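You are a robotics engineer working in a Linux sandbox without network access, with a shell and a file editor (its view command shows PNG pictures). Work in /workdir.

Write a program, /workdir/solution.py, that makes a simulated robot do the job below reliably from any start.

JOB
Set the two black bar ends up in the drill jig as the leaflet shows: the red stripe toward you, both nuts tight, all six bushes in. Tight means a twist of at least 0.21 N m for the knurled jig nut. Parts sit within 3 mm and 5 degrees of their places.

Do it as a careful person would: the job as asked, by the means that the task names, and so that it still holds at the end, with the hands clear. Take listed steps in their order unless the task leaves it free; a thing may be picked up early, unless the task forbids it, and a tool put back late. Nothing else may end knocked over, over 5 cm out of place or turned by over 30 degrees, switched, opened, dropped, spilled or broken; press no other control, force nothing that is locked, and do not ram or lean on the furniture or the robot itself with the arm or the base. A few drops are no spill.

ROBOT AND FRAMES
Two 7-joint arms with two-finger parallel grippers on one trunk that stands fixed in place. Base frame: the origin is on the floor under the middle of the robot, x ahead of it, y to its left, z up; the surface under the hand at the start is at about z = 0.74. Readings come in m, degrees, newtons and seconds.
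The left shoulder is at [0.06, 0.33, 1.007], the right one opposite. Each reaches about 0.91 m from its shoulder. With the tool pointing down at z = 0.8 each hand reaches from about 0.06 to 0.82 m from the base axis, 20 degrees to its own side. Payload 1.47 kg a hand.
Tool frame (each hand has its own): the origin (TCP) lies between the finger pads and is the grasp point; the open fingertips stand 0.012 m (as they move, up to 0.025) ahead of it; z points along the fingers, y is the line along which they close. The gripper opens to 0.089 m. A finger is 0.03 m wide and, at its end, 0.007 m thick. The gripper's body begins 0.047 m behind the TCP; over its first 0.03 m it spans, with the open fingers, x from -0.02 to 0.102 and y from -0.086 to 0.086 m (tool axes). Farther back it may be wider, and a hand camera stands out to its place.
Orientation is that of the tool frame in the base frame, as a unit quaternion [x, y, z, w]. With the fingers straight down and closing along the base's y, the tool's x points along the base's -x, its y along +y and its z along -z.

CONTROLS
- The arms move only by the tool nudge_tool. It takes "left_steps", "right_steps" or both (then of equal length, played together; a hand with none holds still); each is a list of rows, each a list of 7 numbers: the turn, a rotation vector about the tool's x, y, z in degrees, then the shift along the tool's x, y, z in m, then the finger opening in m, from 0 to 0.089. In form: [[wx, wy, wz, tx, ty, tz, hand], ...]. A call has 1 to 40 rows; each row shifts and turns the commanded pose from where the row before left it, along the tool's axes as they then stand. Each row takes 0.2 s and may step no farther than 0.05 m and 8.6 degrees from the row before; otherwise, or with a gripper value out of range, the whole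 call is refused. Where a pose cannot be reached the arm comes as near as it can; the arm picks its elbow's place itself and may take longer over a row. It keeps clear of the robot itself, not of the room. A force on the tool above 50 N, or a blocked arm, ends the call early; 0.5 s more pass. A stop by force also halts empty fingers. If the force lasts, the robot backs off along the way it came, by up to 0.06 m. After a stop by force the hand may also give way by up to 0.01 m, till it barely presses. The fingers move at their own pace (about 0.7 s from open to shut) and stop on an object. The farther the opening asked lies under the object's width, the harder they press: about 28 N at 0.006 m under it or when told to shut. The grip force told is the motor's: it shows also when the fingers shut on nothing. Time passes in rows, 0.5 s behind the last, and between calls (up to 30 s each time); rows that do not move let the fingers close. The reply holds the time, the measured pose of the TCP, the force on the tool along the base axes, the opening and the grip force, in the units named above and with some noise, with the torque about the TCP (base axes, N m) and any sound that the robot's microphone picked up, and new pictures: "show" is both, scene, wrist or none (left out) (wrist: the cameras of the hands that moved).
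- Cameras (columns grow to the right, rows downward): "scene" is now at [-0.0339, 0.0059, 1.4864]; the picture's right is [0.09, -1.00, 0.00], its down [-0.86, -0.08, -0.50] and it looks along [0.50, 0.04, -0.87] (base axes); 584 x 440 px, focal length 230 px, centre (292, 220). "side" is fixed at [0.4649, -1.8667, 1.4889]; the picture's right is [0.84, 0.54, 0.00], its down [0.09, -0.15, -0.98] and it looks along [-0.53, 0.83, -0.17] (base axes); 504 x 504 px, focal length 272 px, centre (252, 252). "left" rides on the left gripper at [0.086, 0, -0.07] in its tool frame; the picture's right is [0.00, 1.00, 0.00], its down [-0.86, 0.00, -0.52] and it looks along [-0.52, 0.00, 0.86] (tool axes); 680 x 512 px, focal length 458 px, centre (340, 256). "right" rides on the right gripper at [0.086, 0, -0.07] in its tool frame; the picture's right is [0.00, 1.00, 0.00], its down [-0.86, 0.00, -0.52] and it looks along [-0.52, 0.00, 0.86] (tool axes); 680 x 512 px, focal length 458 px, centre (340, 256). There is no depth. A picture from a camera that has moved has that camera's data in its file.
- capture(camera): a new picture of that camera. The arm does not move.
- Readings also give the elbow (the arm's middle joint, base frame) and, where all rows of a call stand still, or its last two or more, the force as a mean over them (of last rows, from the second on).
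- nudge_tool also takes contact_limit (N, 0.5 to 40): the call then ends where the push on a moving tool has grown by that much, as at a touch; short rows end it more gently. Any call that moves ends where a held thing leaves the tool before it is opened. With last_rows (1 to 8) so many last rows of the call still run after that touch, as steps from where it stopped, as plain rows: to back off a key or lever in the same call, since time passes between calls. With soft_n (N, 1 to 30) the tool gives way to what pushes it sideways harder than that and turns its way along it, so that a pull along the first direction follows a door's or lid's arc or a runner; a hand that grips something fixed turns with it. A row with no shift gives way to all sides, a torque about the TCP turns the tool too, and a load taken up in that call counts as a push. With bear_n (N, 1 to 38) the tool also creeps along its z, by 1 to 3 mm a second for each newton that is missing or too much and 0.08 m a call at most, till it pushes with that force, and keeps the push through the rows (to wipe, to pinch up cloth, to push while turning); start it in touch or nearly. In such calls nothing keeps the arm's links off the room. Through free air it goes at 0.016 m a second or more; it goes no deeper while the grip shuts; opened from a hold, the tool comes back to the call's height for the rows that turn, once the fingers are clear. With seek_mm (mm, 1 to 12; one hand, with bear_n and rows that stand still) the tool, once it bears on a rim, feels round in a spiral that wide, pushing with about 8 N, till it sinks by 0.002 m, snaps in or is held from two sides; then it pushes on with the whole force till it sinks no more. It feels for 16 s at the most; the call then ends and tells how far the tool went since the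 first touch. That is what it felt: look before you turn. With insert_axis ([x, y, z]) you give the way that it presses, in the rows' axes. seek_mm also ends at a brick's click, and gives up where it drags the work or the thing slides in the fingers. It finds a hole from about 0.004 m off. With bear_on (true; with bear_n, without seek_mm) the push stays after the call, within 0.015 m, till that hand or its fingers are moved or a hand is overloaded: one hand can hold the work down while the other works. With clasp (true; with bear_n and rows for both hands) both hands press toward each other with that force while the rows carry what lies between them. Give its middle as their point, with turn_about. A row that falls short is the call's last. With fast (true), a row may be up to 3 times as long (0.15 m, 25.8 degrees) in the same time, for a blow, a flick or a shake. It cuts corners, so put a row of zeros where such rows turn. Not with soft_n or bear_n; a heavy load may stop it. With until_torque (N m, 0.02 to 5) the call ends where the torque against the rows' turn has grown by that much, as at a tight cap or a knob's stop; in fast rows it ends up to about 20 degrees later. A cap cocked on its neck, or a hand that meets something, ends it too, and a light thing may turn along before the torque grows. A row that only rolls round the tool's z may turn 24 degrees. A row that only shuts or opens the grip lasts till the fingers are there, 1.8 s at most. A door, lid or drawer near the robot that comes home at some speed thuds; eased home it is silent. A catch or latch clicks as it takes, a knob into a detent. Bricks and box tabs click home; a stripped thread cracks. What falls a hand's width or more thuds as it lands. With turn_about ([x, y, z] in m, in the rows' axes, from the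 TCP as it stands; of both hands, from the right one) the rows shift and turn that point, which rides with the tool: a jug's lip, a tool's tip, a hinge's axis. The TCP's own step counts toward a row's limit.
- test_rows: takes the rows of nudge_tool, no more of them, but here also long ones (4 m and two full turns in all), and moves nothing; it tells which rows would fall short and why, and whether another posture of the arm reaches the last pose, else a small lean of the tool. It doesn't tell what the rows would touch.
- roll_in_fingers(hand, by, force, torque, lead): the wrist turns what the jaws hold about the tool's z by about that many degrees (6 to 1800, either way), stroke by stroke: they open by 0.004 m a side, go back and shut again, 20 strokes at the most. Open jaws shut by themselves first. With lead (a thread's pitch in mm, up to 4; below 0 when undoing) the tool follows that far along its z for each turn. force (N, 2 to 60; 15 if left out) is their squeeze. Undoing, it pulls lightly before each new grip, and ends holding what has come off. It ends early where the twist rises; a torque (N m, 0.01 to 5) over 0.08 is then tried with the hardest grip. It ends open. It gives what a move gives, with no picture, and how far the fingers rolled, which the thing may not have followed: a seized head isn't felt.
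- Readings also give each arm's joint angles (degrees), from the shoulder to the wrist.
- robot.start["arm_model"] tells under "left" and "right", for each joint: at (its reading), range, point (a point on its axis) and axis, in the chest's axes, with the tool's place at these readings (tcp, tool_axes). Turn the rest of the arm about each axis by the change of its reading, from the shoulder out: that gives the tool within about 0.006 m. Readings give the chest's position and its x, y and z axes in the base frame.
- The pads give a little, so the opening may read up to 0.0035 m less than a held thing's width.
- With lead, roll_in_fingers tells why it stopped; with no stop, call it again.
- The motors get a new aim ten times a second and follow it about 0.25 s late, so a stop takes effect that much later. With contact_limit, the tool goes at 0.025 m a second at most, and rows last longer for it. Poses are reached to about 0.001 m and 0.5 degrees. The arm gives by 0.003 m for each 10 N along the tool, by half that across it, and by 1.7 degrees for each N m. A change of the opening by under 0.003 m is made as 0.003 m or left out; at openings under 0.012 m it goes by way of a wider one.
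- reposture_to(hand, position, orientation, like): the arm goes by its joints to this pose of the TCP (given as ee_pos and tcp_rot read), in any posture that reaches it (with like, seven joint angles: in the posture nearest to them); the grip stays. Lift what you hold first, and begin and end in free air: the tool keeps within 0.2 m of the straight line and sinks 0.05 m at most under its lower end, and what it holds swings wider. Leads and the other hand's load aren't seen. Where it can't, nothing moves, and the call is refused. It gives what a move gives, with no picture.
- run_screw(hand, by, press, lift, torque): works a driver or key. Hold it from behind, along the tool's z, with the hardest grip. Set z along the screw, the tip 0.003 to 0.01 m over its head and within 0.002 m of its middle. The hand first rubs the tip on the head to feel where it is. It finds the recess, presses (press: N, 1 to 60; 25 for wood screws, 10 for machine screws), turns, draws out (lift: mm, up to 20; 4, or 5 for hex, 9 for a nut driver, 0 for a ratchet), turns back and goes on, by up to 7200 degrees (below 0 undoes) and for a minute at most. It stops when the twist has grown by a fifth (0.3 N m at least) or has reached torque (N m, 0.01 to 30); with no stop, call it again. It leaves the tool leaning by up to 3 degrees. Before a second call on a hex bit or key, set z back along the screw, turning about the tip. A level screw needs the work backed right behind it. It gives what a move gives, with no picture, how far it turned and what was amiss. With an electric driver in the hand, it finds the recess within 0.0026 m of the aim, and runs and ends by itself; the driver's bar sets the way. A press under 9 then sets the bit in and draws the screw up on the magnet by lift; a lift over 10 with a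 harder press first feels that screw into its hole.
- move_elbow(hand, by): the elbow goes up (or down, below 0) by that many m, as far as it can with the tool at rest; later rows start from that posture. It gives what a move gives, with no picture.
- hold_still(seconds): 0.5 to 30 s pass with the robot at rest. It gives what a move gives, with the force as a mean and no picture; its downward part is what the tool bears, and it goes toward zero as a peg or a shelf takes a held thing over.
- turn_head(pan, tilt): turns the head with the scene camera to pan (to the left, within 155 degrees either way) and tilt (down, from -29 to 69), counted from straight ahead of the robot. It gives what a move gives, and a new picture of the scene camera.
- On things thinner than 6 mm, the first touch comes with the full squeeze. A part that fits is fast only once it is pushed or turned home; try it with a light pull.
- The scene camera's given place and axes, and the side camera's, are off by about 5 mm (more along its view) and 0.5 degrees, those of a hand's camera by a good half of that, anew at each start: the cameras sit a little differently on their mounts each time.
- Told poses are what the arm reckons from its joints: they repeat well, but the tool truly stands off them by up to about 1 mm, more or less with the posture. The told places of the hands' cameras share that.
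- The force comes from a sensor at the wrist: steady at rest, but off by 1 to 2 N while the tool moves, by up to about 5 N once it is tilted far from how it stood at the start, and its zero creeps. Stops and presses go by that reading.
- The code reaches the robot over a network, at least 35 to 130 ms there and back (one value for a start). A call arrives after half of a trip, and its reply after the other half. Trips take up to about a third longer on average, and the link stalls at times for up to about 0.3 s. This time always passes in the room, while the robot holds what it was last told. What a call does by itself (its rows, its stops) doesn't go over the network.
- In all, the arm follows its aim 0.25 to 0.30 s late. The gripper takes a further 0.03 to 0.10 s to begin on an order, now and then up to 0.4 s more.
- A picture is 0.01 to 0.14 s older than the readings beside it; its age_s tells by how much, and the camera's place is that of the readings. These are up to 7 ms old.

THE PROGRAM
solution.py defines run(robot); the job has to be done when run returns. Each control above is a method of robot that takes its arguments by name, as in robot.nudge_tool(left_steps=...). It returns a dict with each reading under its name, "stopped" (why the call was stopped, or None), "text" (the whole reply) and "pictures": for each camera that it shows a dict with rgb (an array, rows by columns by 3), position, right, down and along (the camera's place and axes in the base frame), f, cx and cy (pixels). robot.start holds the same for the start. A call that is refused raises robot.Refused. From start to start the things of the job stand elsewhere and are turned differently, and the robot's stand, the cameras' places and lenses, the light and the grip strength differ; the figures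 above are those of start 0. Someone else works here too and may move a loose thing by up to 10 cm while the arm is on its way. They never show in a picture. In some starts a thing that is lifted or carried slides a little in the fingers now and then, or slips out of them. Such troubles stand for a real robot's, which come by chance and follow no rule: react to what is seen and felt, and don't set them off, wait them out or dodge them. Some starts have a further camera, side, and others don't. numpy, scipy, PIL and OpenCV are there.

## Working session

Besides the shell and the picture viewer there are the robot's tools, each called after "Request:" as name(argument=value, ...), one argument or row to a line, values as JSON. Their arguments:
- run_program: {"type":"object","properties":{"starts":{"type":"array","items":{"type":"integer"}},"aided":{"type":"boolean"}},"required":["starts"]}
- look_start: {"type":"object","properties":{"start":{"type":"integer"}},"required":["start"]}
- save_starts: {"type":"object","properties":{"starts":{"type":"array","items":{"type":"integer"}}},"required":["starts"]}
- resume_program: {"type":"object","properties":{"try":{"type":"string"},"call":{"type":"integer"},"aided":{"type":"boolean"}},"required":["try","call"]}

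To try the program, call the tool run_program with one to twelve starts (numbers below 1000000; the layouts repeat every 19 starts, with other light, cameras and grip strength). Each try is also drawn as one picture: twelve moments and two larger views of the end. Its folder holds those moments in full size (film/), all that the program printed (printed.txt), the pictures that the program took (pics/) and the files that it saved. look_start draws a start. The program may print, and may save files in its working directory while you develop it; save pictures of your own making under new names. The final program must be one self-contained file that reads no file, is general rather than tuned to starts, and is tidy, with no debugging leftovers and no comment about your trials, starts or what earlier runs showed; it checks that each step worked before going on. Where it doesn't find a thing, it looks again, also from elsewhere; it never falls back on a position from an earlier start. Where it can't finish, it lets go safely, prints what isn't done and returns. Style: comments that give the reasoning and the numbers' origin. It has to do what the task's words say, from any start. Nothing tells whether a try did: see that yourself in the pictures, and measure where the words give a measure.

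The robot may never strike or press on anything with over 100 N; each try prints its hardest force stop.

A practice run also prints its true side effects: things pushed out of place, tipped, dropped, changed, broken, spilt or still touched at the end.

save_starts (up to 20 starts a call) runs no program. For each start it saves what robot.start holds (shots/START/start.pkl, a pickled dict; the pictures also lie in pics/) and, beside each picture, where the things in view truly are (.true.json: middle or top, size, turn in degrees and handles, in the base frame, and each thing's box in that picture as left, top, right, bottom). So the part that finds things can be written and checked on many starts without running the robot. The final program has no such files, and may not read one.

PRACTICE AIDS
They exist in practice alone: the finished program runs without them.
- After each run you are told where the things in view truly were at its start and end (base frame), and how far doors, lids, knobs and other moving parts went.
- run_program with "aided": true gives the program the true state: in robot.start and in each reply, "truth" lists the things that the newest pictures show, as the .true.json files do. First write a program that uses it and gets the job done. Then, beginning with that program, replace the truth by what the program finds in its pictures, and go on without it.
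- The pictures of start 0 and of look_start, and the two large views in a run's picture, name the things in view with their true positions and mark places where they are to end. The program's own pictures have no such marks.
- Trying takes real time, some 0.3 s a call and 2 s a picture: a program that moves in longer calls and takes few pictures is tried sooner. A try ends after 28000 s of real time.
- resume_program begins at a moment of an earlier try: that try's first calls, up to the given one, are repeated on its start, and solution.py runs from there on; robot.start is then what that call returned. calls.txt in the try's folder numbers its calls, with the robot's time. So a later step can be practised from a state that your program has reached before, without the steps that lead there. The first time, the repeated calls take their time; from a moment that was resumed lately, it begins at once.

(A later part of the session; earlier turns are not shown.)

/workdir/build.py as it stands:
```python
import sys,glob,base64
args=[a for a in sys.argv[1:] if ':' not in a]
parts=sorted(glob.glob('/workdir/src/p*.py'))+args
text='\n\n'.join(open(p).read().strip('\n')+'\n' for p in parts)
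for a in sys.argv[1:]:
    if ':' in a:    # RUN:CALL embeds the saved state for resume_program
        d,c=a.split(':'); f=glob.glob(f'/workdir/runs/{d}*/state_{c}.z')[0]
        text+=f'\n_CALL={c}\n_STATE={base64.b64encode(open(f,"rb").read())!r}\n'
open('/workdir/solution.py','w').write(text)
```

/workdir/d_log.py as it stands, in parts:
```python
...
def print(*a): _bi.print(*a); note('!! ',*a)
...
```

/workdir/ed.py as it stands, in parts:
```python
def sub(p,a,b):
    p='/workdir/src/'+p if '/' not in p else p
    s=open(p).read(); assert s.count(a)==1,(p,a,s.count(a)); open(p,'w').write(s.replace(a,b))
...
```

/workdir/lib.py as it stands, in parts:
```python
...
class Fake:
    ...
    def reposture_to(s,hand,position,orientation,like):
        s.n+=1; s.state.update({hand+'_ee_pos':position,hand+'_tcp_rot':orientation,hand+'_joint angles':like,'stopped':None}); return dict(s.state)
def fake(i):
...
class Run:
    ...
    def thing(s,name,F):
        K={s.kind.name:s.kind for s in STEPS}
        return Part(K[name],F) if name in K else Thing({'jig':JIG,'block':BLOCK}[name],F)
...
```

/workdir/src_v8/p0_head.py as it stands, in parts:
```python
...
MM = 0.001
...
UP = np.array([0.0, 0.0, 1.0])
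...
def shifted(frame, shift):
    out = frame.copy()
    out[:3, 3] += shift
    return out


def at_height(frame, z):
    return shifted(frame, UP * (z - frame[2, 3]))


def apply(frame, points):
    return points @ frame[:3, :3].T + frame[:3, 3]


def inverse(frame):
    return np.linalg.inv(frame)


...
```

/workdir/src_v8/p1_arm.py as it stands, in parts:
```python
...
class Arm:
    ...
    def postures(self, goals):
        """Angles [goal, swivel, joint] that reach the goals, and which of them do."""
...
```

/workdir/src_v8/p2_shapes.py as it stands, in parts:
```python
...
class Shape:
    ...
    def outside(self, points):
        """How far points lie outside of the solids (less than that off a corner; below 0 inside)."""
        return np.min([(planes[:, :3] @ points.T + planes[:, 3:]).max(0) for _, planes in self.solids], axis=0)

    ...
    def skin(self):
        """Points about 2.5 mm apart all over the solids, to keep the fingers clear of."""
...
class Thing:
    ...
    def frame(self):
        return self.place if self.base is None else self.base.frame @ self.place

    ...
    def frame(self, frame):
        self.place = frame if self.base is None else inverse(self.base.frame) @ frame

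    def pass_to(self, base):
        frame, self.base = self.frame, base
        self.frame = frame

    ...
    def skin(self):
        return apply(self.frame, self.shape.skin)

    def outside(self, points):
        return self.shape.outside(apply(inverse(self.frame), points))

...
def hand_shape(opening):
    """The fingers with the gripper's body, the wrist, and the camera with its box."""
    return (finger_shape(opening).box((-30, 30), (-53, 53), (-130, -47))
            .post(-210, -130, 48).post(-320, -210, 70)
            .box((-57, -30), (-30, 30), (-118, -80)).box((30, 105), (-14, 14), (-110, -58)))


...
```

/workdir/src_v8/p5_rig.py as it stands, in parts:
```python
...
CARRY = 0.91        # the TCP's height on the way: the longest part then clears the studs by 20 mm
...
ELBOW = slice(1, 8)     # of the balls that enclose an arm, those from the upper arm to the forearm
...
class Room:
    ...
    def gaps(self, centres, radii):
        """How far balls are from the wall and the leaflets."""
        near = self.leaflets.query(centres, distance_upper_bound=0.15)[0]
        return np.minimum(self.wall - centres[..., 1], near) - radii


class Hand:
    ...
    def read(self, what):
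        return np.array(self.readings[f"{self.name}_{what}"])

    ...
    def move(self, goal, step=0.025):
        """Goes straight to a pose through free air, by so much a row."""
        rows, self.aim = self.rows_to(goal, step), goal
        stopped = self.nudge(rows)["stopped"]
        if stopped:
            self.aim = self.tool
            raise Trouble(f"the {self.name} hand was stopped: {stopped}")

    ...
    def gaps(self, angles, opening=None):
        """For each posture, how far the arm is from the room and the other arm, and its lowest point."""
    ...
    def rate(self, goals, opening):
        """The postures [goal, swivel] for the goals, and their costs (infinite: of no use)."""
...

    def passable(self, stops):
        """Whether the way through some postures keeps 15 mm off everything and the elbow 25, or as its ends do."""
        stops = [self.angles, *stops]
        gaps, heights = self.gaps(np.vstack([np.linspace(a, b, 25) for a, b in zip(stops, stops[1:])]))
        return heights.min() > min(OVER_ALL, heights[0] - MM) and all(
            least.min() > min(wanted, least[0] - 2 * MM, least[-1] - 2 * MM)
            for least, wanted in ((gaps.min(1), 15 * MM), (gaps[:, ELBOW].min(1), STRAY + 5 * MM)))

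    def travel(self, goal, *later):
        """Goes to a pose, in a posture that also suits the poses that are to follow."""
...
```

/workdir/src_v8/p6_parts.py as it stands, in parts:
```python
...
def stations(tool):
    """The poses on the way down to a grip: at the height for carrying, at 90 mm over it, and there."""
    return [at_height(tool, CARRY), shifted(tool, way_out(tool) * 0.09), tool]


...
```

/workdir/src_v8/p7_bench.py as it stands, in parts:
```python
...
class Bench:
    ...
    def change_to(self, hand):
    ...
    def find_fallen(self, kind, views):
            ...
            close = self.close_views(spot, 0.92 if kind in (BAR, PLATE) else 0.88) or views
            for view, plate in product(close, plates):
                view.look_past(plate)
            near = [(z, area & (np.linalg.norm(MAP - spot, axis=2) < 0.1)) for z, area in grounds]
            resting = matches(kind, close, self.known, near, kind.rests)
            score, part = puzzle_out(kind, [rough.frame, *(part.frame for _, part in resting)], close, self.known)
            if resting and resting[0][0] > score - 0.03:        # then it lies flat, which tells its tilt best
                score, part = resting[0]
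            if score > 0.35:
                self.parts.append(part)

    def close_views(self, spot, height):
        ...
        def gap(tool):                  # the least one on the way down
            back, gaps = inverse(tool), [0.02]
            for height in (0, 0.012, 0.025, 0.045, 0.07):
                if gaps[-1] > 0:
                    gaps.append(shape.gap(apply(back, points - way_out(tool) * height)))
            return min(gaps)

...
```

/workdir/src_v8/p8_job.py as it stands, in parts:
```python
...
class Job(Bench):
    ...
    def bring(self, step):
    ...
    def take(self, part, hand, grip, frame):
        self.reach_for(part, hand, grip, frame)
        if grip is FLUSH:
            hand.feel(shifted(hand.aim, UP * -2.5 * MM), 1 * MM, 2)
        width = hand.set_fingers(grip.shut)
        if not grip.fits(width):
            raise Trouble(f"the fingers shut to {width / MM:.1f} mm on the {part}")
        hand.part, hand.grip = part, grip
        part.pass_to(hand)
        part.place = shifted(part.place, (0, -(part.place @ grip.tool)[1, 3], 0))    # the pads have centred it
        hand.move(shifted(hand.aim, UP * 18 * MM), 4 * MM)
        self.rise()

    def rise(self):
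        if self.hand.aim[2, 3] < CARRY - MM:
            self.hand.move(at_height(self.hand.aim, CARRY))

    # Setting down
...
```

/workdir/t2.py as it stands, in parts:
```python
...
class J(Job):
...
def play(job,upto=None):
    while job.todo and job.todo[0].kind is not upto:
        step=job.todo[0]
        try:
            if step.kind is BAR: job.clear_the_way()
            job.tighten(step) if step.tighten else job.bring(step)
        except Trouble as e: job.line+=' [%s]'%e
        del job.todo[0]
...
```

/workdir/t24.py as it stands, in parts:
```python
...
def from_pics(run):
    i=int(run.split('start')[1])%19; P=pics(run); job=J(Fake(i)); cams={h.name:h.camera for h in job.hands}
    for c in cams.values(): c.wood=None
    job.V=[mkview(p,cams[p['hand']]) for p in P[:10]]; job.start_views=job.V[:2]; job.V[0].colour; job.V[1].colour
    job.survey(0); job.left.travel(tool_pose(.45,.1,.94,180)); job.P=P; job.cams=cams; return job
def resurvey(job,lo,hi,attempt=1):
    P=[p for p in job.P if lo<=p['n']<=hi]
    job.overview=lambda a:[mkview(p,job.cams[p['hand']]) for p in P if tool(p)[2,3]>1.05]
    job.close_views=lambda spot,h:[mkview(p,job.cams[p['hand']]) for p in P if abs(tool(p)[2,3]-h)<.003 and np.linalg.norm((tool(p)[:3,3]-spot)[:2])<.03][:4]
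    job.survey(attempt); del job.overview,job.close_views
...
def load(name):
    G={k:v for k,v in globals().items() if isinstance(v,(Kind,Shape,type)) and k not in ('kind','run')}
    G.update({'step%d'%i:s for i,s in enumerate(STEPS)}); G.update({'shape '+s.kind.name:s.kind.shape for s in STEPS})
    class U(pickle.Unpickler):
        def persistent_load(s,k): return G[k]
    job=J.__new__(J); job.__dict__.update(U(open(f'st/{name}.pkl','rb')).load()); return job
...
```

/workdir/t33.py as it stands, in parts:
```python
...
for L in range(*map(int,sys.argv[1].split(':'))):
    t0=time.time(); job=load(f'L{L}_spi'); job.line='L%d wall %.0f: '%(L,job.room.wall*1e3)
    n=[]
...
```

View /workdir/v/a.png

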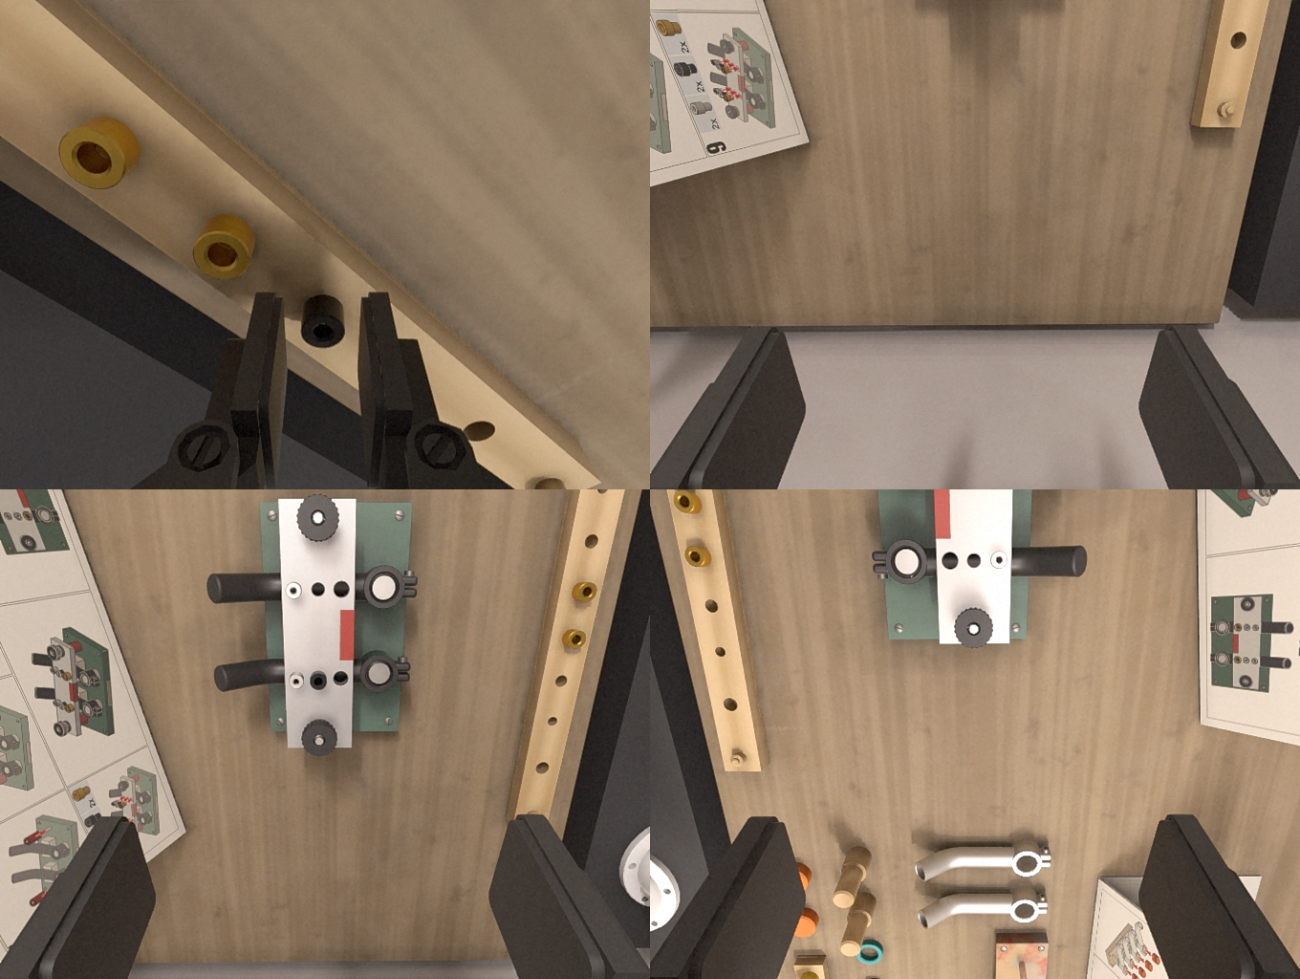

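```bash
cd /workdir && export OPENBLAS_NUM_THREADS=1 && python3 t22.py 036_start102 | tr ' ' '\n' | awk -F'[lr]' '$1>660 && $1<760' | tr '\n' ' '; cat > t43.py <<'E'
from t24 import *
job=from_pics('036_start102'); play(job,MIDDLE); job.bring(job.todo[0]); del job.todo[0]; job.fallen={MIDDLE}
import lib
_p=lib.puzzle_out
def p(kind,starts,views,known):
    s,part=_p(kind,starts,views,known); print('puzzled',round(s,2),(part.skin.mean(0)*1e3).round(),part.frame[2,:3].round(2),len(views),'inside',round(min(t.outside(part.skin).min() for t in known)*1e3,1),'share in',np.mean(np.min([t.outside(part.skin) for t in known],0)<-.001).round(2)); return s,part
lib.puzzle_out=p
for lo,hi in ((672,712),):
    resurvey(job,lo,hi)
    for q in job.parts:
        if q.kind is MIDDLE: print('found',(q.skin.mean(0)*1e3).round(),q.frame[2,:3].round(2),'inside',round(min(t.outside(q.skin).min() for t in job.known if t is not q)*1e3,1))
E
python3 t43.py; sed -n '/^def search/,$p' src/p4_fit.py
```

```text
661r(249,-6,806) 672l(470,299,1080) 674l(470,80,1080) 676l(470,-51,1081) 678l(470,200,1080) 681l(403,26,880) 683l(402,26,880) 685l(402,25,880) 688l(403,26,881) 693l(404,91,880) 695l(404,91,880) 697l(404,90,880) 699l(404,90,880) 704l(470,299,1080) 706l(470,81,1079) 708l(470,-50,1080) 710l(470,199,1080) 712l(600,299,1080) 714l(600,80,1080) 716l(600,200,1080) 722r(411,-370,880) 724r(412,-372,880) 726r(413,-371,880) 728r(413,-370,880) 734r(411,-299,880) 736r(412,-300,880) 738r(413,-299,881) 740r(412,-298,880) 744l(470,152,880) 746l(469,152,880) 748l(469,152,880) 750l(470,152,880) 756l(469,299,1080) 758l(470,80,1079) puzzled 0.41 [472. -20. 810.] [0.76 0.   0.65] 4 inside -5.7 share in 0.63
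found [472. -20. 810.] [0.76 0.   0.65] inside -5.7
def search(shape, colour, stances, views, known, area):
    """Places in an area of the map where a shape's outline fits a patch of colour, the best first.

    stances are poses that it may have, at any place but all at one height.  The
    pictures are laid on the map at that height; what known things cover there
    counts neither for nor against.
    """
    middles = [apply(stance, (shape.corners.min(0) + shape.corners.max(0)) / 2) for stance in stances]
    z = middles[0][2]
    half = int(np.linalg.norm(np.ptp(shape.corners, axis=0)) / 2 / CELL) + 12
    free = [view.clear & ~view.covered(known, 2, lowest(shape, stances[0])) for view in views]
    seen = np.array([view.on_map(mask, z) for view, mask in zip(views, free)])
    hits = np.array([view.on_map(mask & view.mask(colour), z) for view, mask in zip(views, free)])
    evidence = np.pad(2 * hits - seen, ((0, 0), (half, half), (half, half)))
    least = 0.3 * ConvexHull(apply(stances[0], shape.corners)[:, :2]).volume / CELL ** 2
    places = []
    for blob in blobs((hits.max(0) > 0.5) & area, least):
        left, top, width, height = cv2.boundingRect(blob.astype(np.uint8))
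        centre = MAP[blob].mean(0) + UP * z
        shown = seen[:, blob].mean(1)
        best = (0.0, None)
        for stance, middle in zip(stances, middles):
            scores = np.zeros((height, width))
            for index in np.flatnonzero(shown > 0.1):
                eye = views[index].eye - centre
                outline = np.zeros((2 * half + 1,) * 2, np.uint8)
                for corners, _ in shape.solids:
                    rays = apply(stance, corners) - middle - eye
                    cells = (eye - rays * eye[2] / rays[:, 2:])[:, 1::-1] / CELL + half
                    cv2.fillConvexPoly(outline, cv2.convexHull((cells * 16).round().astype(np.int32)), 1, shift=4)
                inside, around = grow(outline, -1), grow(outline, 3) > outline
                pattern = (inside / inside.sum() - around / around.sum()).astype(np.float32)
                window = evidence[index, top:top + height + 2 * half, left:left + width + 2 * half]
                scores += cv2.matchTemplate(window, pattern, cv2.TM_CCORR) / 2 / max(shown.sum(), 1)
            if scores.max() > best[0]:
                row, column = np.unravel_index(scores.argmax(), scores.shape)
                best = scores.max(), shifted(stance, MAP[top + row, left + column] - middle * (1, 1, 0))
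        places.append(best)
    return [frame for score, frame in sorted(places, key=lambda place: -place[0]) if score > 0.25]


def agreement(thing, colour, views, known):
    """The share of a colour within a thing's outline, less its share just outside."""
    counts, corners = np.zeros((2, 2)), apply(thing.frame, thing.shape.corners)
    # What it stands in doesn't hide it.
    others = [other for other in known if other is not thing and other.outside(corners).min() > -4 * MM]
    for view in views:
        outline = view.covered([thing])
        free = view.clear & ~view.covered(others, 2, lowest(thing.shape, thing.frame))
        mask = view.mask(colour)
        for row, region in enumerate((grow(outline, -1) & free, grow(outline, 6) & ~grow(outline, 2) & free)):
            counts[row] += np.sum(mask & region), np.sum(region)
    inside, around = counts[:, 0] / np.maximum(counts[:, 1], 30)
    return inside - around
```

```bash
cd /workdir && python3 - <<'E'
from ed import *
sub('src/p7_bench.py','''            if score > 0.35:
                self.parts.append(part)
''','''            # What lies mostly within known things is only a piece of them.
            within = np.min([thing.outside(part.skin) for thing in self.known], axis=0) < -MM
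            if score > 0.35 and within.mean() < 0.5:
                self.parts.append(part)
''')
sub('src/p8_job.py','''        hand.part, hand.grip = part, grip
        part.pass_to(hand)
''','''        hand.part, hand.grip, at_edge = part, grip, part.base is self.block
        part.pass_to(hand)
''')
sub('src/p8_job.py','''        hand.move(shifted(hand.aim, UP * 18 * MM), 4 * MM)
        self.rise()
''','''        hand.move(shifted(hand.aim, UP * 18 * MM), 4 * MM)
        # The block stands at the bench's front edge, and what falls to the floor is gone: so lift away from it.
        inward = at_height(shifted(hand.aim, (0.07, 0, 0)), CARRY)
        if at_edge and hand.is_handy(inward):
            hand.move(inward)
        self.rise()
''')
sub('src/p5_rig.py','''    def passable(self, stops):''','''    def is_handy(self, goal):
        """Whether the arm has room at a pose close by, in much the same posture."""
        angles, costs = self.rate([goal], self.read("width"))
        change = np.abs(angles[0] - self.angles)
        nearest = change[:, 2].argmin()
        return np.isfinite(costs[0, nearest]) and change[nearest].max() < np.radians(45)

    def passable(self, stops):''')
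E
export OPENBLAS_NUM_THREADS=1; sed -n 20,45p t2.py | cut -c1-220; cat > t44.py <<'E'
from t24 import *
for L in range(*map(int,sys.argv[1].split(':'))):
    job=load(f'L{L}_spi'); job.line=''; out=[]
    def take(s,part,hand,grip,frame,_t=J.take):
        if part.base is s.block:
            s.change_to(hand); T=frame@grip.tool; hand.travel(*stations(T)); q0=hand.angles
            A=shifted(T,UP*.018); B=at_height(shifted(A,(.07,0,0)),CARRY); a,g=hand.arm.postures([A,B]); k=np.abs(a[0,:,2]-q0[2]).argmin()
            keep=dict(hand.readings); hand.readings[hand.name+'_joint angles']=np.degrees(a[0,k]); hand.readings[hand.name+'_width']=grip.width
            ok=hand.is_handy(B); gp=hand.gaps(a[:,k],grip.width)[0][:,ELBOW].min(1); hand.readings.update(keep)
            O=np.vstack([s.strays]+[t.skin for t in s.known if t not in (part,s.block)]); tr=cKDTree(O); sk=apply(frame,part.shape.skin)+UP*.018; d=B[:3,3]-A[:3,3]
            cl=min(min(tr.query(sk[::3]+d*u)[0].min(),hand_shape(grip.width).gap(apply(inverse(shifted(A,d*u)),O))) for u in np.linspace(.05,1,12))
            out.append((ok,gp[1],cl))
        return _t(s,part,hand,grip,frame)
    job.take=take.__get__(job); play(job); o=np.array(out)
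    print(L,'handy %d/%d'%(o[:,0].sum(),len(o)),'elbow %.0f clear %.0f'%(o[o[:,0]>0,1].min()*1e3,o[:,2].min()*1e3),end='; ',flush=True)
E
(python3 t44.py 0:10 > o1.txt 2>&1 &) ; timeout 500 python3 t44.py 10:19; sleep 50; cat o1.txt
```

```text
    def reach_for(s,part,hand,grip,frame):
        part.frame=frame; s.change_to(hand); tool=frame@grip.tool
        s.left.robot.state[hand.name+'_width']=hand.readings[hand.name+'_width']=grip.wide
        hand.travel(*stations(tool))
    def calibrate(s):
        if s.hand is s.left and not s.jig_by: return Job.calibrate(s)
        s.jig_by[s.hand]=s.jig.frame; s.hand.travel(tool_pose(.42,.0,.94,180))
    def take(s,part,hand,grip,frame):
        s.reach_for(part,hand,grip,frame)
        G=part.kind.grips; k=[g is grip for g in G]; s.cur=part
        s.line+=' '+part.kind.name[:3]+':'+hand.name[0]+(str(k.index(True)) if any(k) else 'L%d'%round(np.degrees(np.arccos(-(frame@grip.tool)[2,2]))))
        s.left.robot.state[hand.name+'_width']=hand.readings[hand.name+'_width']=grip.width
        hand.part,hand.grip=part,grip; part.base=hand; part.place=inverse(grip.tool)
    def go(s,frame):
        hand=s.hand; cost,frame=s.best_turn(hand,hand.part,frame,hand.grip); tool=frame@hand.grip.tool
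        try: hand.travel(*stations(tool))
        finally: hand.let_go(None)
        return frame
    def put_down(s,spot):
        s.line+='>(%d,%d%s)'%(spot[0,3]*1e3,spot[1,3]*1e3,'' if upright(spot) else ' side'); s.cur.frame=s.cur.kind.settled(s.go(spot))
    def insert(s,base,seat): f=s.go(base.frame@seat); s.cur.base=base; s.cur.frame=f
    def confirm(s,part,z,allowed): part.frame=at_height(part.frame,z+(allowed if part.kind is NUT else 0))
    def withdraw(s,*a): pass
    def tighten(s,step):
        nut=min((p for p in s.seated if p.kind is NUT),key=lambda part: distance(part.frame,s.jig.frame@step.seat)); c=s.plan(nut,nut.frame,nut.frame)
        s.line+=' T' if c else ' [noT]'
10 handy 10/10 elbow 90 clear 16; 11 handy 10/10 elbow 45 clear 16; 12 handy 10/10 elbow 122 clear 15; 13 handy 10/10 elbow 43 clear 11; 14 handy 9/10 elbow 97 clear 15; 15 handy 10/10 elbow 69 clear 15; 16 handy 10/10 elbow 78 clear 15; 17 handy 10/10 elbow 79 clear 14; 18 handy 10/10 elbow 90 clear 15; 0 handy 10/10 elbow 86 clear 15; 1 handy 10/10 elbow 89 clear 15; 2 handy 10/10 elbow 136 clear 15; 3 handy 10/10 elbow 78 clear 14; 4 handy 10/10 elbow 90 clear 15; 5 handy 10/10 elbow 41 clear 15; 6 handy 10/10 elbow 43 clear 15; 7 handy 10/10 elbow 153 clear 15; 8 handy 10/10 elbow 139 clear 15; 9 handy 10/10 elbow 92 clear 15; 
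```

```bash
cd /workdir && ls && awk 'length>120' src/*.py; diff <(cat final_v8.py) <(cat solution.py) && echo same; ls src src_v8; diff -r src src_v8
```

```text
base.py
build.py
cal003.pkl
d_collect.py
d_log.py
d_servo.py
dev.py
e_drop.py
e_hem.py
e_peck.py
e_press.py
e_res.py
e_roll.py
e_slip.py
e_yaw.py
ed.py
final_v6.py
final_v7.py
final_v8.py
geo.py
kin.py
last.py
lib.py
m_arm.py
m_grip.py
m_jig.py
m_parts.py
mc1.txt
mc_bar.txt
mont.py
o1.txt
o2.txt
o3.txt
o4.txt
o5.txt
pics
runs
shots
solution.py
src
src_v1
src_v2
src_v3
src_v4
src_v5
src_v6
src_v6b
src_v7
src_v7b
src_v8
st
start0
t1.py
t10.py
t11.py
t12.py
t13.py
t14.py
t15.py
t16.py
t17.py
t18.py
t19.py
t2.py
t20.py
t21.py
t22.py
t23.py
t24.py
t25.py
t26.py
t27.py
t28.py
t29.py
t3.py
t30.py
t31.py
t32.py
t33.py
t34.py
t35.py
t36.py
t37.py
t38.py
t39.py
t4.py
t40.py
t41.py
t42.py
t43.py
t44.py
t5.py
t6.py
t7.py
t8.py
t9.py
t_arm.py
t_col.py
t_find.py
t_lay.py
t_room.py
t_stats.py
v
same
src:
p0_head.py
p1_arm.py
p2_shapes.py
p3_view.py
p4_fit.py
p5_rig.py
p6_parts.py
p7_bench.py
p8_job.py

src_v8:
p0_head.py
p1_arm.py
p2_shapes.py
p3_view.py
p4_fit.py
p5_rig.py
p6_parts.py
p7_bench.py
p8_job.py
diff -r src/p5_rig.py src_v8/p5_rig.py
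200,206d199
<     def is_handy(self, goal):
<         """Whether the arm has room at a pose close by, in much the same posture."""
<         angles, costs = self.rate([goal], self.read("width"))
<         change = np.abs(angles[0] - self.angles)
<         nearest = change[:, 2].argmin()
<         return np.isfinite(costs[0, nearest]) and change[nearest].max() < np.radians(45)
< 
diff -r src/p7_bench.py src_v8/p7_bench.py
157,159c157
<             # What lies mostly within known things is only a piece of them.
<             within = np.min([thing.outside(part.skin) for thing in self.known], axis=0) < -MM
<             if score > 0.35 and within.mean() < 0.5:
---
>             if score > 0.35:
diff -r src/p8_job.py src_v8/p8_job.py
212c212
<         hand.part, hand.grip, at_edge = part, grip, part.base is self.block
---
>         hand.part, hand.grip = part, grip
216,219d215
<         # The block stands at the bench's front edge, and what falls to the floor is gone: so lift away from it.
<         inward = at_height(shifted(hand.aim, (0.07, 0, 0)), CARRY)
<         if at_edge and hand.is_handy(inward):
<             hand.move(inward)
```

```bash
cd /workdir && python3 build.py && cp solution.py final_v9.py && cp -r src src_v9 && wc solution.py && python3 -m pyflakes solution.py 2>&1 | head; cat src/p8_job.py
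```

```text
 1944 12541 97851 solution.py
python3.13: No module named pyflakes
# ------------------------------------------------------------------- the job

# Where a part is tried in turn: mm toward the shoulder, mm to the side, and degrees about its axis.
TRIES = [(0, 0, 0), (0, 0, 0), (0.7, 0, 0), (0, 0.7, 0), (0, -0.7, 0), (-0.8, 0, 0), (1.2, 1, 0), (1.2, -1, 0)]
BUSH_TRIES = [(0, 0, turn) for turn in (0, 30, -30, 0, 15, -15)]
LEEWAY = 2.6 * MM       # a part that is home is seen up to 1.8 mm higher


class Job(Bench):
    def work(self):
        while self.todo:
            self.carry_out(self.todo[0])
            del self.todo[0]

    def carry_out(self, step):
        """Does a step.  Whatever goes wrong, it frees the hand, looks over the bench and tries again."""
        self.left.missed, self.right.missed = [], []
        for attempt in range(15):
            self.whim = np.clip(attempt - 2, 0, 4)
            try:
                if attempt:
                    self.free_hand()
                if attempt or self.vacant is None:
                    self.survey(attempt)
                if step.kind is BAR:
                    self.clear_the_way()
                return self.tighten(step) if step.tighten else self.bring(step)
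            except Trouble as trouble:
                print(f"Trying to {step}: {trouble}.")
                if isinstance(trouble, Lost) or attempt and not self.missing(step.kind):
                    self.fallen.add(step.kind)
        raise Trouble(f"there is no way to {step}")

    def bring(self, step):
        # One that is stuck in its seat comes first.  Of two loose ones, the one
        # that lies farther left goes to the left side, which is done first.
        base = self.plate if step.kind in BUSHES else self.jig
        part = max((part for part in self.parts if part.kind is step.kind),
                   key=lambda part: (part.base is base, part.frame[1, 3]), default=None)
        if part is None:
            raise Trouble("none is to be seen")
        seat = shifted(step.seat, UP * part.kind.stop * MM)
        for _ in range(5):              # one that is upside down takes up to four moves to stand up
            choice = self.plan(part, part.frame, base.frame @ seat)
            if choice:
                break
            if not (self.move_aside(part, base.frame @ seat) or any(map(self.move_aside, self.neighbours(part)))):
                break
        if choice is None:
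            self.drag_out(part)
            raise Lost(f"the {part} was hemmed in, and has been dragged out")
        self.take(part, *choice)
        try:
            self.insert(base, seat)
        except Lost:                    # if it slipped out over its seat, it may have fallen into it
            if np.linalg.norm((part.frame - base.frame @ seat)[:2, 3]) > 5 * MM:
                raise
            part.pass_to(base)
            part.place = pose(*seat[:3, 3], yaw_of(part.place))
        self.withdraw(choice[1])
        self.confirm(part, (base.frame @ step.seat)[2, 3], part.kind.stop * MM)
        self.parts.remove(part)
        self.seated.append(part)

    def tighten(self, step):
        """Runs a nut down its thread (M8, 1.25 mm a turn) to 0.3 N m, which is well over the 0.21 asked for."""
        nut = min((part for part in self.seated if part.kind is NUT),
                  key=lambda part: distance(part.frame, self.jig.frame @ step.seat))
        choice = self.plan(nut, nut.frame, nut.frame)
        if choice is None:
            raise Trouble("no hand can reach it")
        self.reach_for(nut, *choice)
        hand, stopped = self.hand, None
        for _ in range(6):              # a call lasts a minute, or about three turns; it takes six
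            stopped = hand.call("roll_in_fingers", hand=hand.name, by=1800, force=20, torque=0.3, lead=1.25)["stopped"]
            hand.aim = hand.tool
            if stopped:
                break
        self.withdraw(choice[1])
        self.confirm(nut, (self.jig.frame @ step.seat)[2, 3], 0)
        if "rose to the torque" not in (stopped or ""):
            raise Trouble(f"it doesn't take the torque ({stopped})")

    def confirm(self, part, z, allowed):
        """Sees that a part is at most so much above its home at the height z; else notes where it is."""
        home = at_height(part.frame, z)
        starts = [shifted(home, UP * up * MM) for up in range(0, 13, 3)]
        for _ in range(2):              # from close by, and then from higher up
            share = refit(part, starts, [self.hand.look()], (0.6, 0.6, 1.5, 1.5, 1.5, 1), self.known, reach=8)
            self.rise()
            if share > 0.5:
                break
        if share <= 0.5:
            part.frame = home
            self.lose(part)
            raise Lost(f"the {part} isn't to be seen in its place")
        proud = part.frame[2, 3] - z
        if proud > allowed + LEEWAY:
            part.askew = 3
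            raise Trouble(f"the {part} stands {proud / MM:.0f} mm too high")
        part.frame, part.askew = shifted(home, UP * proud * (proud > LEEWAY)), 0

    def lose(self, part):
        """The next survey is to look for a part anew."""
        if part in self.parts:
            part.pass_to(None)

    # Making room

    def clear_the_way(self):
        """Moves the parts out that the bar ends, which overhang the jig, would hem in."""
        ghosts = [Part(BAR, self.jig.frame @ step.seat) for step in STEPS if step.kind is BAR]
        points = cKDTree(np.vstack([ghost.skin[:, :2] for ghost in ghosts]))
        for part in [part for part in self.parts if part.base is None and part.kind is not BAR]:
            gap = points.query(part.skin[:, :2])[0].min()
            if gap < 0.07:
                self.parts += ghosts
                hemmed_in = gap < 0.015 or not self.holds(part, part.frame, part.frame)
                del self.parts[-2:]
                if hemmed_in:
                    self.move_aside(part)

    def neighbours(self, part):
        """The loose parts that lie so near to one that they may keep the fingers from it."""
        points = cKDTree(part.skin)
        return [other for other in self.parts
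                if other is not part and other.base is None and points.query(other.skin)[0].min() < 0.03]

    def move_aside(self, part, target=None):
        """Stands a part up at a free place from where it can be taken to its target; tells if it has moved it.

        If that can't be done in one go, it is laid on its side where it can be stood up.
        One that is upside down gains by any move.  The target is over the jig, unless one is given.
        """
        kind = part.kind
        if target is None:
            target = at_height(self.jig.frame, OVER_ALL)
        stands = kind.rests[:1] if upright(part.frame) else kind.rocks + kind.rests[:1]

        def leads_on(spot):
            if upright(spot):
                return self.plan(part, kind.settled(spot), target)
            return any(leads_on(stood) for rest in stands for stood, _ in self.placings(part, spot, rest))

        for rest in stands + kind.rests[1:]:
            for spot, choice in islice(self.placings(part, part.frame, rest), 30):
                if part.frame[2, 2] < -0.5 and not upright(spot) or leads_on(spot):
                    self.take(part, *choice)
                    self.put_down(spot)
                    if spot[2, 2] < -0.5:
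                        raise Lost(f"the {part} was set down where it may topple")
                    return True
        return False

    def drag_out(self, part):
        """Slides a part into the open: the plate by pressing on it, any other by what the fingers can nip of it."""
        ways, pressing = self.ways_to_drag(part), part.kind is PLATE and upright(part.frame)

        def serves(hand, grip, shift):
            return np.isfinite(self.best_turn(hand, part, shifted(part.frame, shift), grip, [pose()])[0])

        for grip, hand in product(PRESSES if pressing else nips(part), self.hands):
            if ways and grip.clears(part.shape) and serves(hand, grip, np.zeros(3)):
                for shift in (shift for shift in ways if serves(hand, grip, shift)):
                    self.reach_for(part, hand, grip, part.frame)
                    if pressing:
                        hand.wipe(shift, 12)
                    else:
                        hand.set_fingers(0)     # it may turn between them, to any width
                        hand.feel(shifted(hand.aim, shift), 3 * MM, 8)
                    return self.withdraw(grip)
        raise Trouble(f"no hand can take the {part}")

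    # Taking

    def reach_for(self, part, hand, grip, frame):
        """Brings a hand's open fingers round a part, which is taken to be in the like pose frame."""
        part.frame = frame
        self.change_to(hand)
        tool = part.frame @ grip.tool
        hand.set_fingers(grip.wide)
        hand.travel(*stations(tool))
        # Look from 90 mm up, and again with the fingertips 8 mm over it.
        up = way_out(tool)
        over = part.skin[:, 2].max() + 8 * MM - lowest(finger_shape(grip.wide), tool)
        views = []
        for height, slack, reach in ((0.09, 4, 14), (over, 1, 6)):
            if hand.feel(shifted(part.frame @ grip.tool, up * height), 5 * MM, 6):
                raise Trouble(f"the fingers met something over the {part}")
            views.append(hand.look())
            part.fit(views, slack, slack, self.known, reach, starts=5)
            # Unless something hides it, it has to show in the newest picture: someone may have moved it.
            # The share of its edges met is over 0.4 if it is there, and 0.1 to 0.3 if not.
            if (self.in_sight(part, views[-1])
                    and fit(part, views[-1:], (0.3, 0.3, 0.3, 0, 0, 0), self.known, reach=2) < 0.3):
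                self.lose(part)
                raise Trouble(f"the {part} isn't where it was")
        tool = part.frame @ grip.tool
        tool = shifted(tool, up * max(BENCH - lowest(hand_shape(grip.wide), tool), 0))
        hand.move(shifted(tool, up * over))
        hand.feel(tool, 3 * MM, 6)
        if hand.tool[2, 3] > tool[2, 3] + 2 * MM:
            raise Trouble(f"the fingers met something beside the {part}")

    def take(self, part, hand, grip, frame):
        self.reach_for(part, hand, grip, frame)
        if grip is FLUSH:
            hand.feel(shifted(hand.aim, UP * -2.5 * MM), 1 * MM, 2)
        width = hand.set_fingers(grip.shut)
        if not grip.fits(width):
            raise Trouble(f"the fingers shut to {width / MM:.1f} mm on the {part}")
        hand.part, hand.grip, at_edge = part, grip, part.base is self.block
        part.pass_to(hand)
        part.place = shifted(part.place, (0, -(part.place @ grip.tool)[1, 3], 0))    # the pads have centred it
        hand.move(shifted(hand.aim, UP * 18 * MM), 4 * MM)
        # The block stands at the bench's front edge, and what falls to the floor is gone: so lift away from it.
        inward = at_height(shifted(hand.aim, (0.07, 0, 0)), CARRY)
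        if at_edge and hand.is_handy(inward):
            hand.move(inward)
        self.rise()

    def rise(self):
        if self.hand.aim[2, 3] < CARRY - MM:
            self.hand.move(at_height(self.hand.aim, CARRY))

    # Setting down

    def carry(self, frame, height):
        """Brings the held part so many mm over a place.

        Gives the like pose that the hand holds it for, and whether it met something on its way down.
        """
        hand, part = self.hand, self.hand.part
        cost, frame = self.best_turn(hand, part, frame, hand.grip)
        if not np.isfinite(cost):
            raise OutOfReach(f"the hand can't bring the {part} there")
        tool = frame @ inverse(part.place)
        above = shifted(tool, UP * height * MM)
        if distance(hand.aim, above) > 5 * MM or np.linalg.norm(turn_between(hand.aim, above)) > 5:
            self.rise()
            hand.travel(*stations(tool))
        return frame, hand.feel(above, 5 * MM, 6)

    def see_hold(self, view):
        """A part may have slid down between the pads, or swung about the line between them; tells if it is found."""
        hand, part = self.hand, self.hand.part
        pads, before = hand.tool @ hand.grip.pinch, part.frame
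        starts = [shifted(pads @ pose(pitch=pitch) @ inverse(pads) @ before, UP * -slid * MM)
                  for pitch in (0, 6, -6, 12, -12) for slid in (0, 3, 6, -3)]
        found = refit(part, starts, [view], (0.5, 0.3, 1.2, 0.5, 2, 0.7), self.known, pivot=pads, reach=8) > 0.45
        if not found:
            part.frame = before
        return found

    def insert(self, base, seat):
        """Puts the held part into its seat; if it sticks, draws it out and tries anew."""
        hand, part = self.hand, self.hand.part
        height = part.kind.depth + 10
        for inward, aside, turn in BUSH_TRIES if part.kind in BUSHES else TRIES:
            with suppress(OutOfReach):
                frame, touched = self.carry(base.frame @ seat @ pose(yaw=turn), height)
                place, view = inverse(base.frame) @ frame, hand.look()
                if touched or not self.see_hold(view):
                    raise Trouble(f"the {part} isn't in the fingers as it was, or something is in its way")
                self.see_base(base, view)
                # A push makes the arm give way outward, so it starts 0.3 mm toward the shoulder.
                toward = unit((hand.arm.shoulder - frame[:3, 3]) * (1, 1, 0))
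                shift = (0.3 + inward) * toward + aside * np.cross(UP, toward)
                tool = shifted(base.frame @ place @ inverse(part.place), shift * MM)
                if self.push_home(tool):
                    hand.let_go(base)
                    part.place = place
                    return
                hand.move(shifted(hand.aim, UP * 8 * MM), 2 * MM)
                hand.move(shifted(tool, UP * height * MM), 4 * MM)
        raise Trouble(f"the {part} doesn't go in")

    def see_base(self, base, view):
        """The tool stands off its told pose by up to 1 mm, by posture: so the seat is found in this very one."""
        hand, above = self.hand, self.hand.aim
        if hand.part.kind is PLATE:     # it hides the jig, which has to be seen from beside it
            hand.move(shifted(above, base.frame[:3, :3] @ (-0.08, 0, 0.02)))
            view = hand.look()
        share = fit(base, [view], (1, 1, 0.5, 0, 0, 0.3), self.known)
        if hand.aim is not above:
            hand.move(above)
        if share < 0.45:
            raise Trouble(f"the place for the {hand.part} doesn't look as it should")

    def push_home(self, tool):
        """Lowers the held part from just over its seat; tells whether the tool got down to its pose."""
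        hand, kind = self.hand, self.hand.part.kind
        force = 8 if kind is NUT else 12

        def short():
            return (hand.tool[2, 3] - tool[2, 3]) / MM

        hand.settle(shifted(tool, UP * (kind.depth + 2.5) * MM))
        # Aimed 5 mm into the seat, the arm pushes with about 8 N if the part stays on the rim.
        hand.feel(shifted(tool, UP * (kind.depth - 5) * MM), 1.5 * MM, force)
        if short() > kind.depth - 3 and kind not in BUSHES:
            # On a chamfer, giving way to the side (0.2 mm for each N) lets it slide in.
            tool = shifted(tool, np.clip(0.2 * hand.read("force") * (1, 1, 0), -1, 1) * MM)
            hand.feel(shifted(tool, UP * (kind.depth - 6) * MM), 1 * MM, force)
        if short() > kind.depth - 3:
            return False
        if short() < 7 or not hand.feel(shifted(tool, UP * 4 * MM), 3 * MM, force):
            hand.feel(shifted(tool, UP * -4 * MM), 1.5 * MM, force)
        return short() < 2.5

    def put_down(self, spot):
        """Sets the held part down at a free spot on the bench."""
        hand, part, grip = self.hand, self.hand.part, self.hand.grip
        frame, touched = self.carry(spot, 20)
        if not touched:
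            if self.see_hold(hand.look()):
                hand.move(shifted(frame @ inverse(part.place), UP * 5 * MM), 4 * MM)
            hand.feel(at_height(hand.aim, (frame @ inverse(part.place))[2, 3] - 8 * MM), 1 * MM, 2.5)
        hand.let_go(None)
        part.frame, part.askew = part.kind.settled(frame), 0
        self.withdraw(grip)
        self.rise()

    def withdraw(self, grip):
        self.hand.set_fingers(grip.wide)
        self.hand.move(shifted(self.hand.aim, way_out(self.hand.aim) * 25 * MM), 5 * MM)

    def free_hand(self):
        """Sets down what the hand holds, and lifts the hand clear."""
        hand, part = self.hand, self.hand.part
        if part:
            self.rise()
            for rest in part.kind.rests:
                for spot in self.free_spots(part, rest):
                    if hand.part and np.isfinite(self.best_turn(hand, part, spot, hand.grip)[0]):
                        with suppress(OutOfReach):
                            self.put_down(spot)
        if hand.part:                   # with no free spot in reach, it goes on what lies below
            hand.feel(at_height(hand.aim, BENCH), 4 * MM, 4)
            hand.let_go(None)
        hand.set_fingers(max(hand.opening, hand.read("width") + 7 * MM))
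        self.rise()


def run(robot):
    job = Job(robot)
    try:
        job.work()
    except Trouble as trouble:
        print(f"Giving up, since {trouble}.  Not done: {'; '.join(map(str, job.todo))}.")
        with suppress(Trouble):
            job.free_hand()
    with suppress(Trouble):
        job.hand.park()
```

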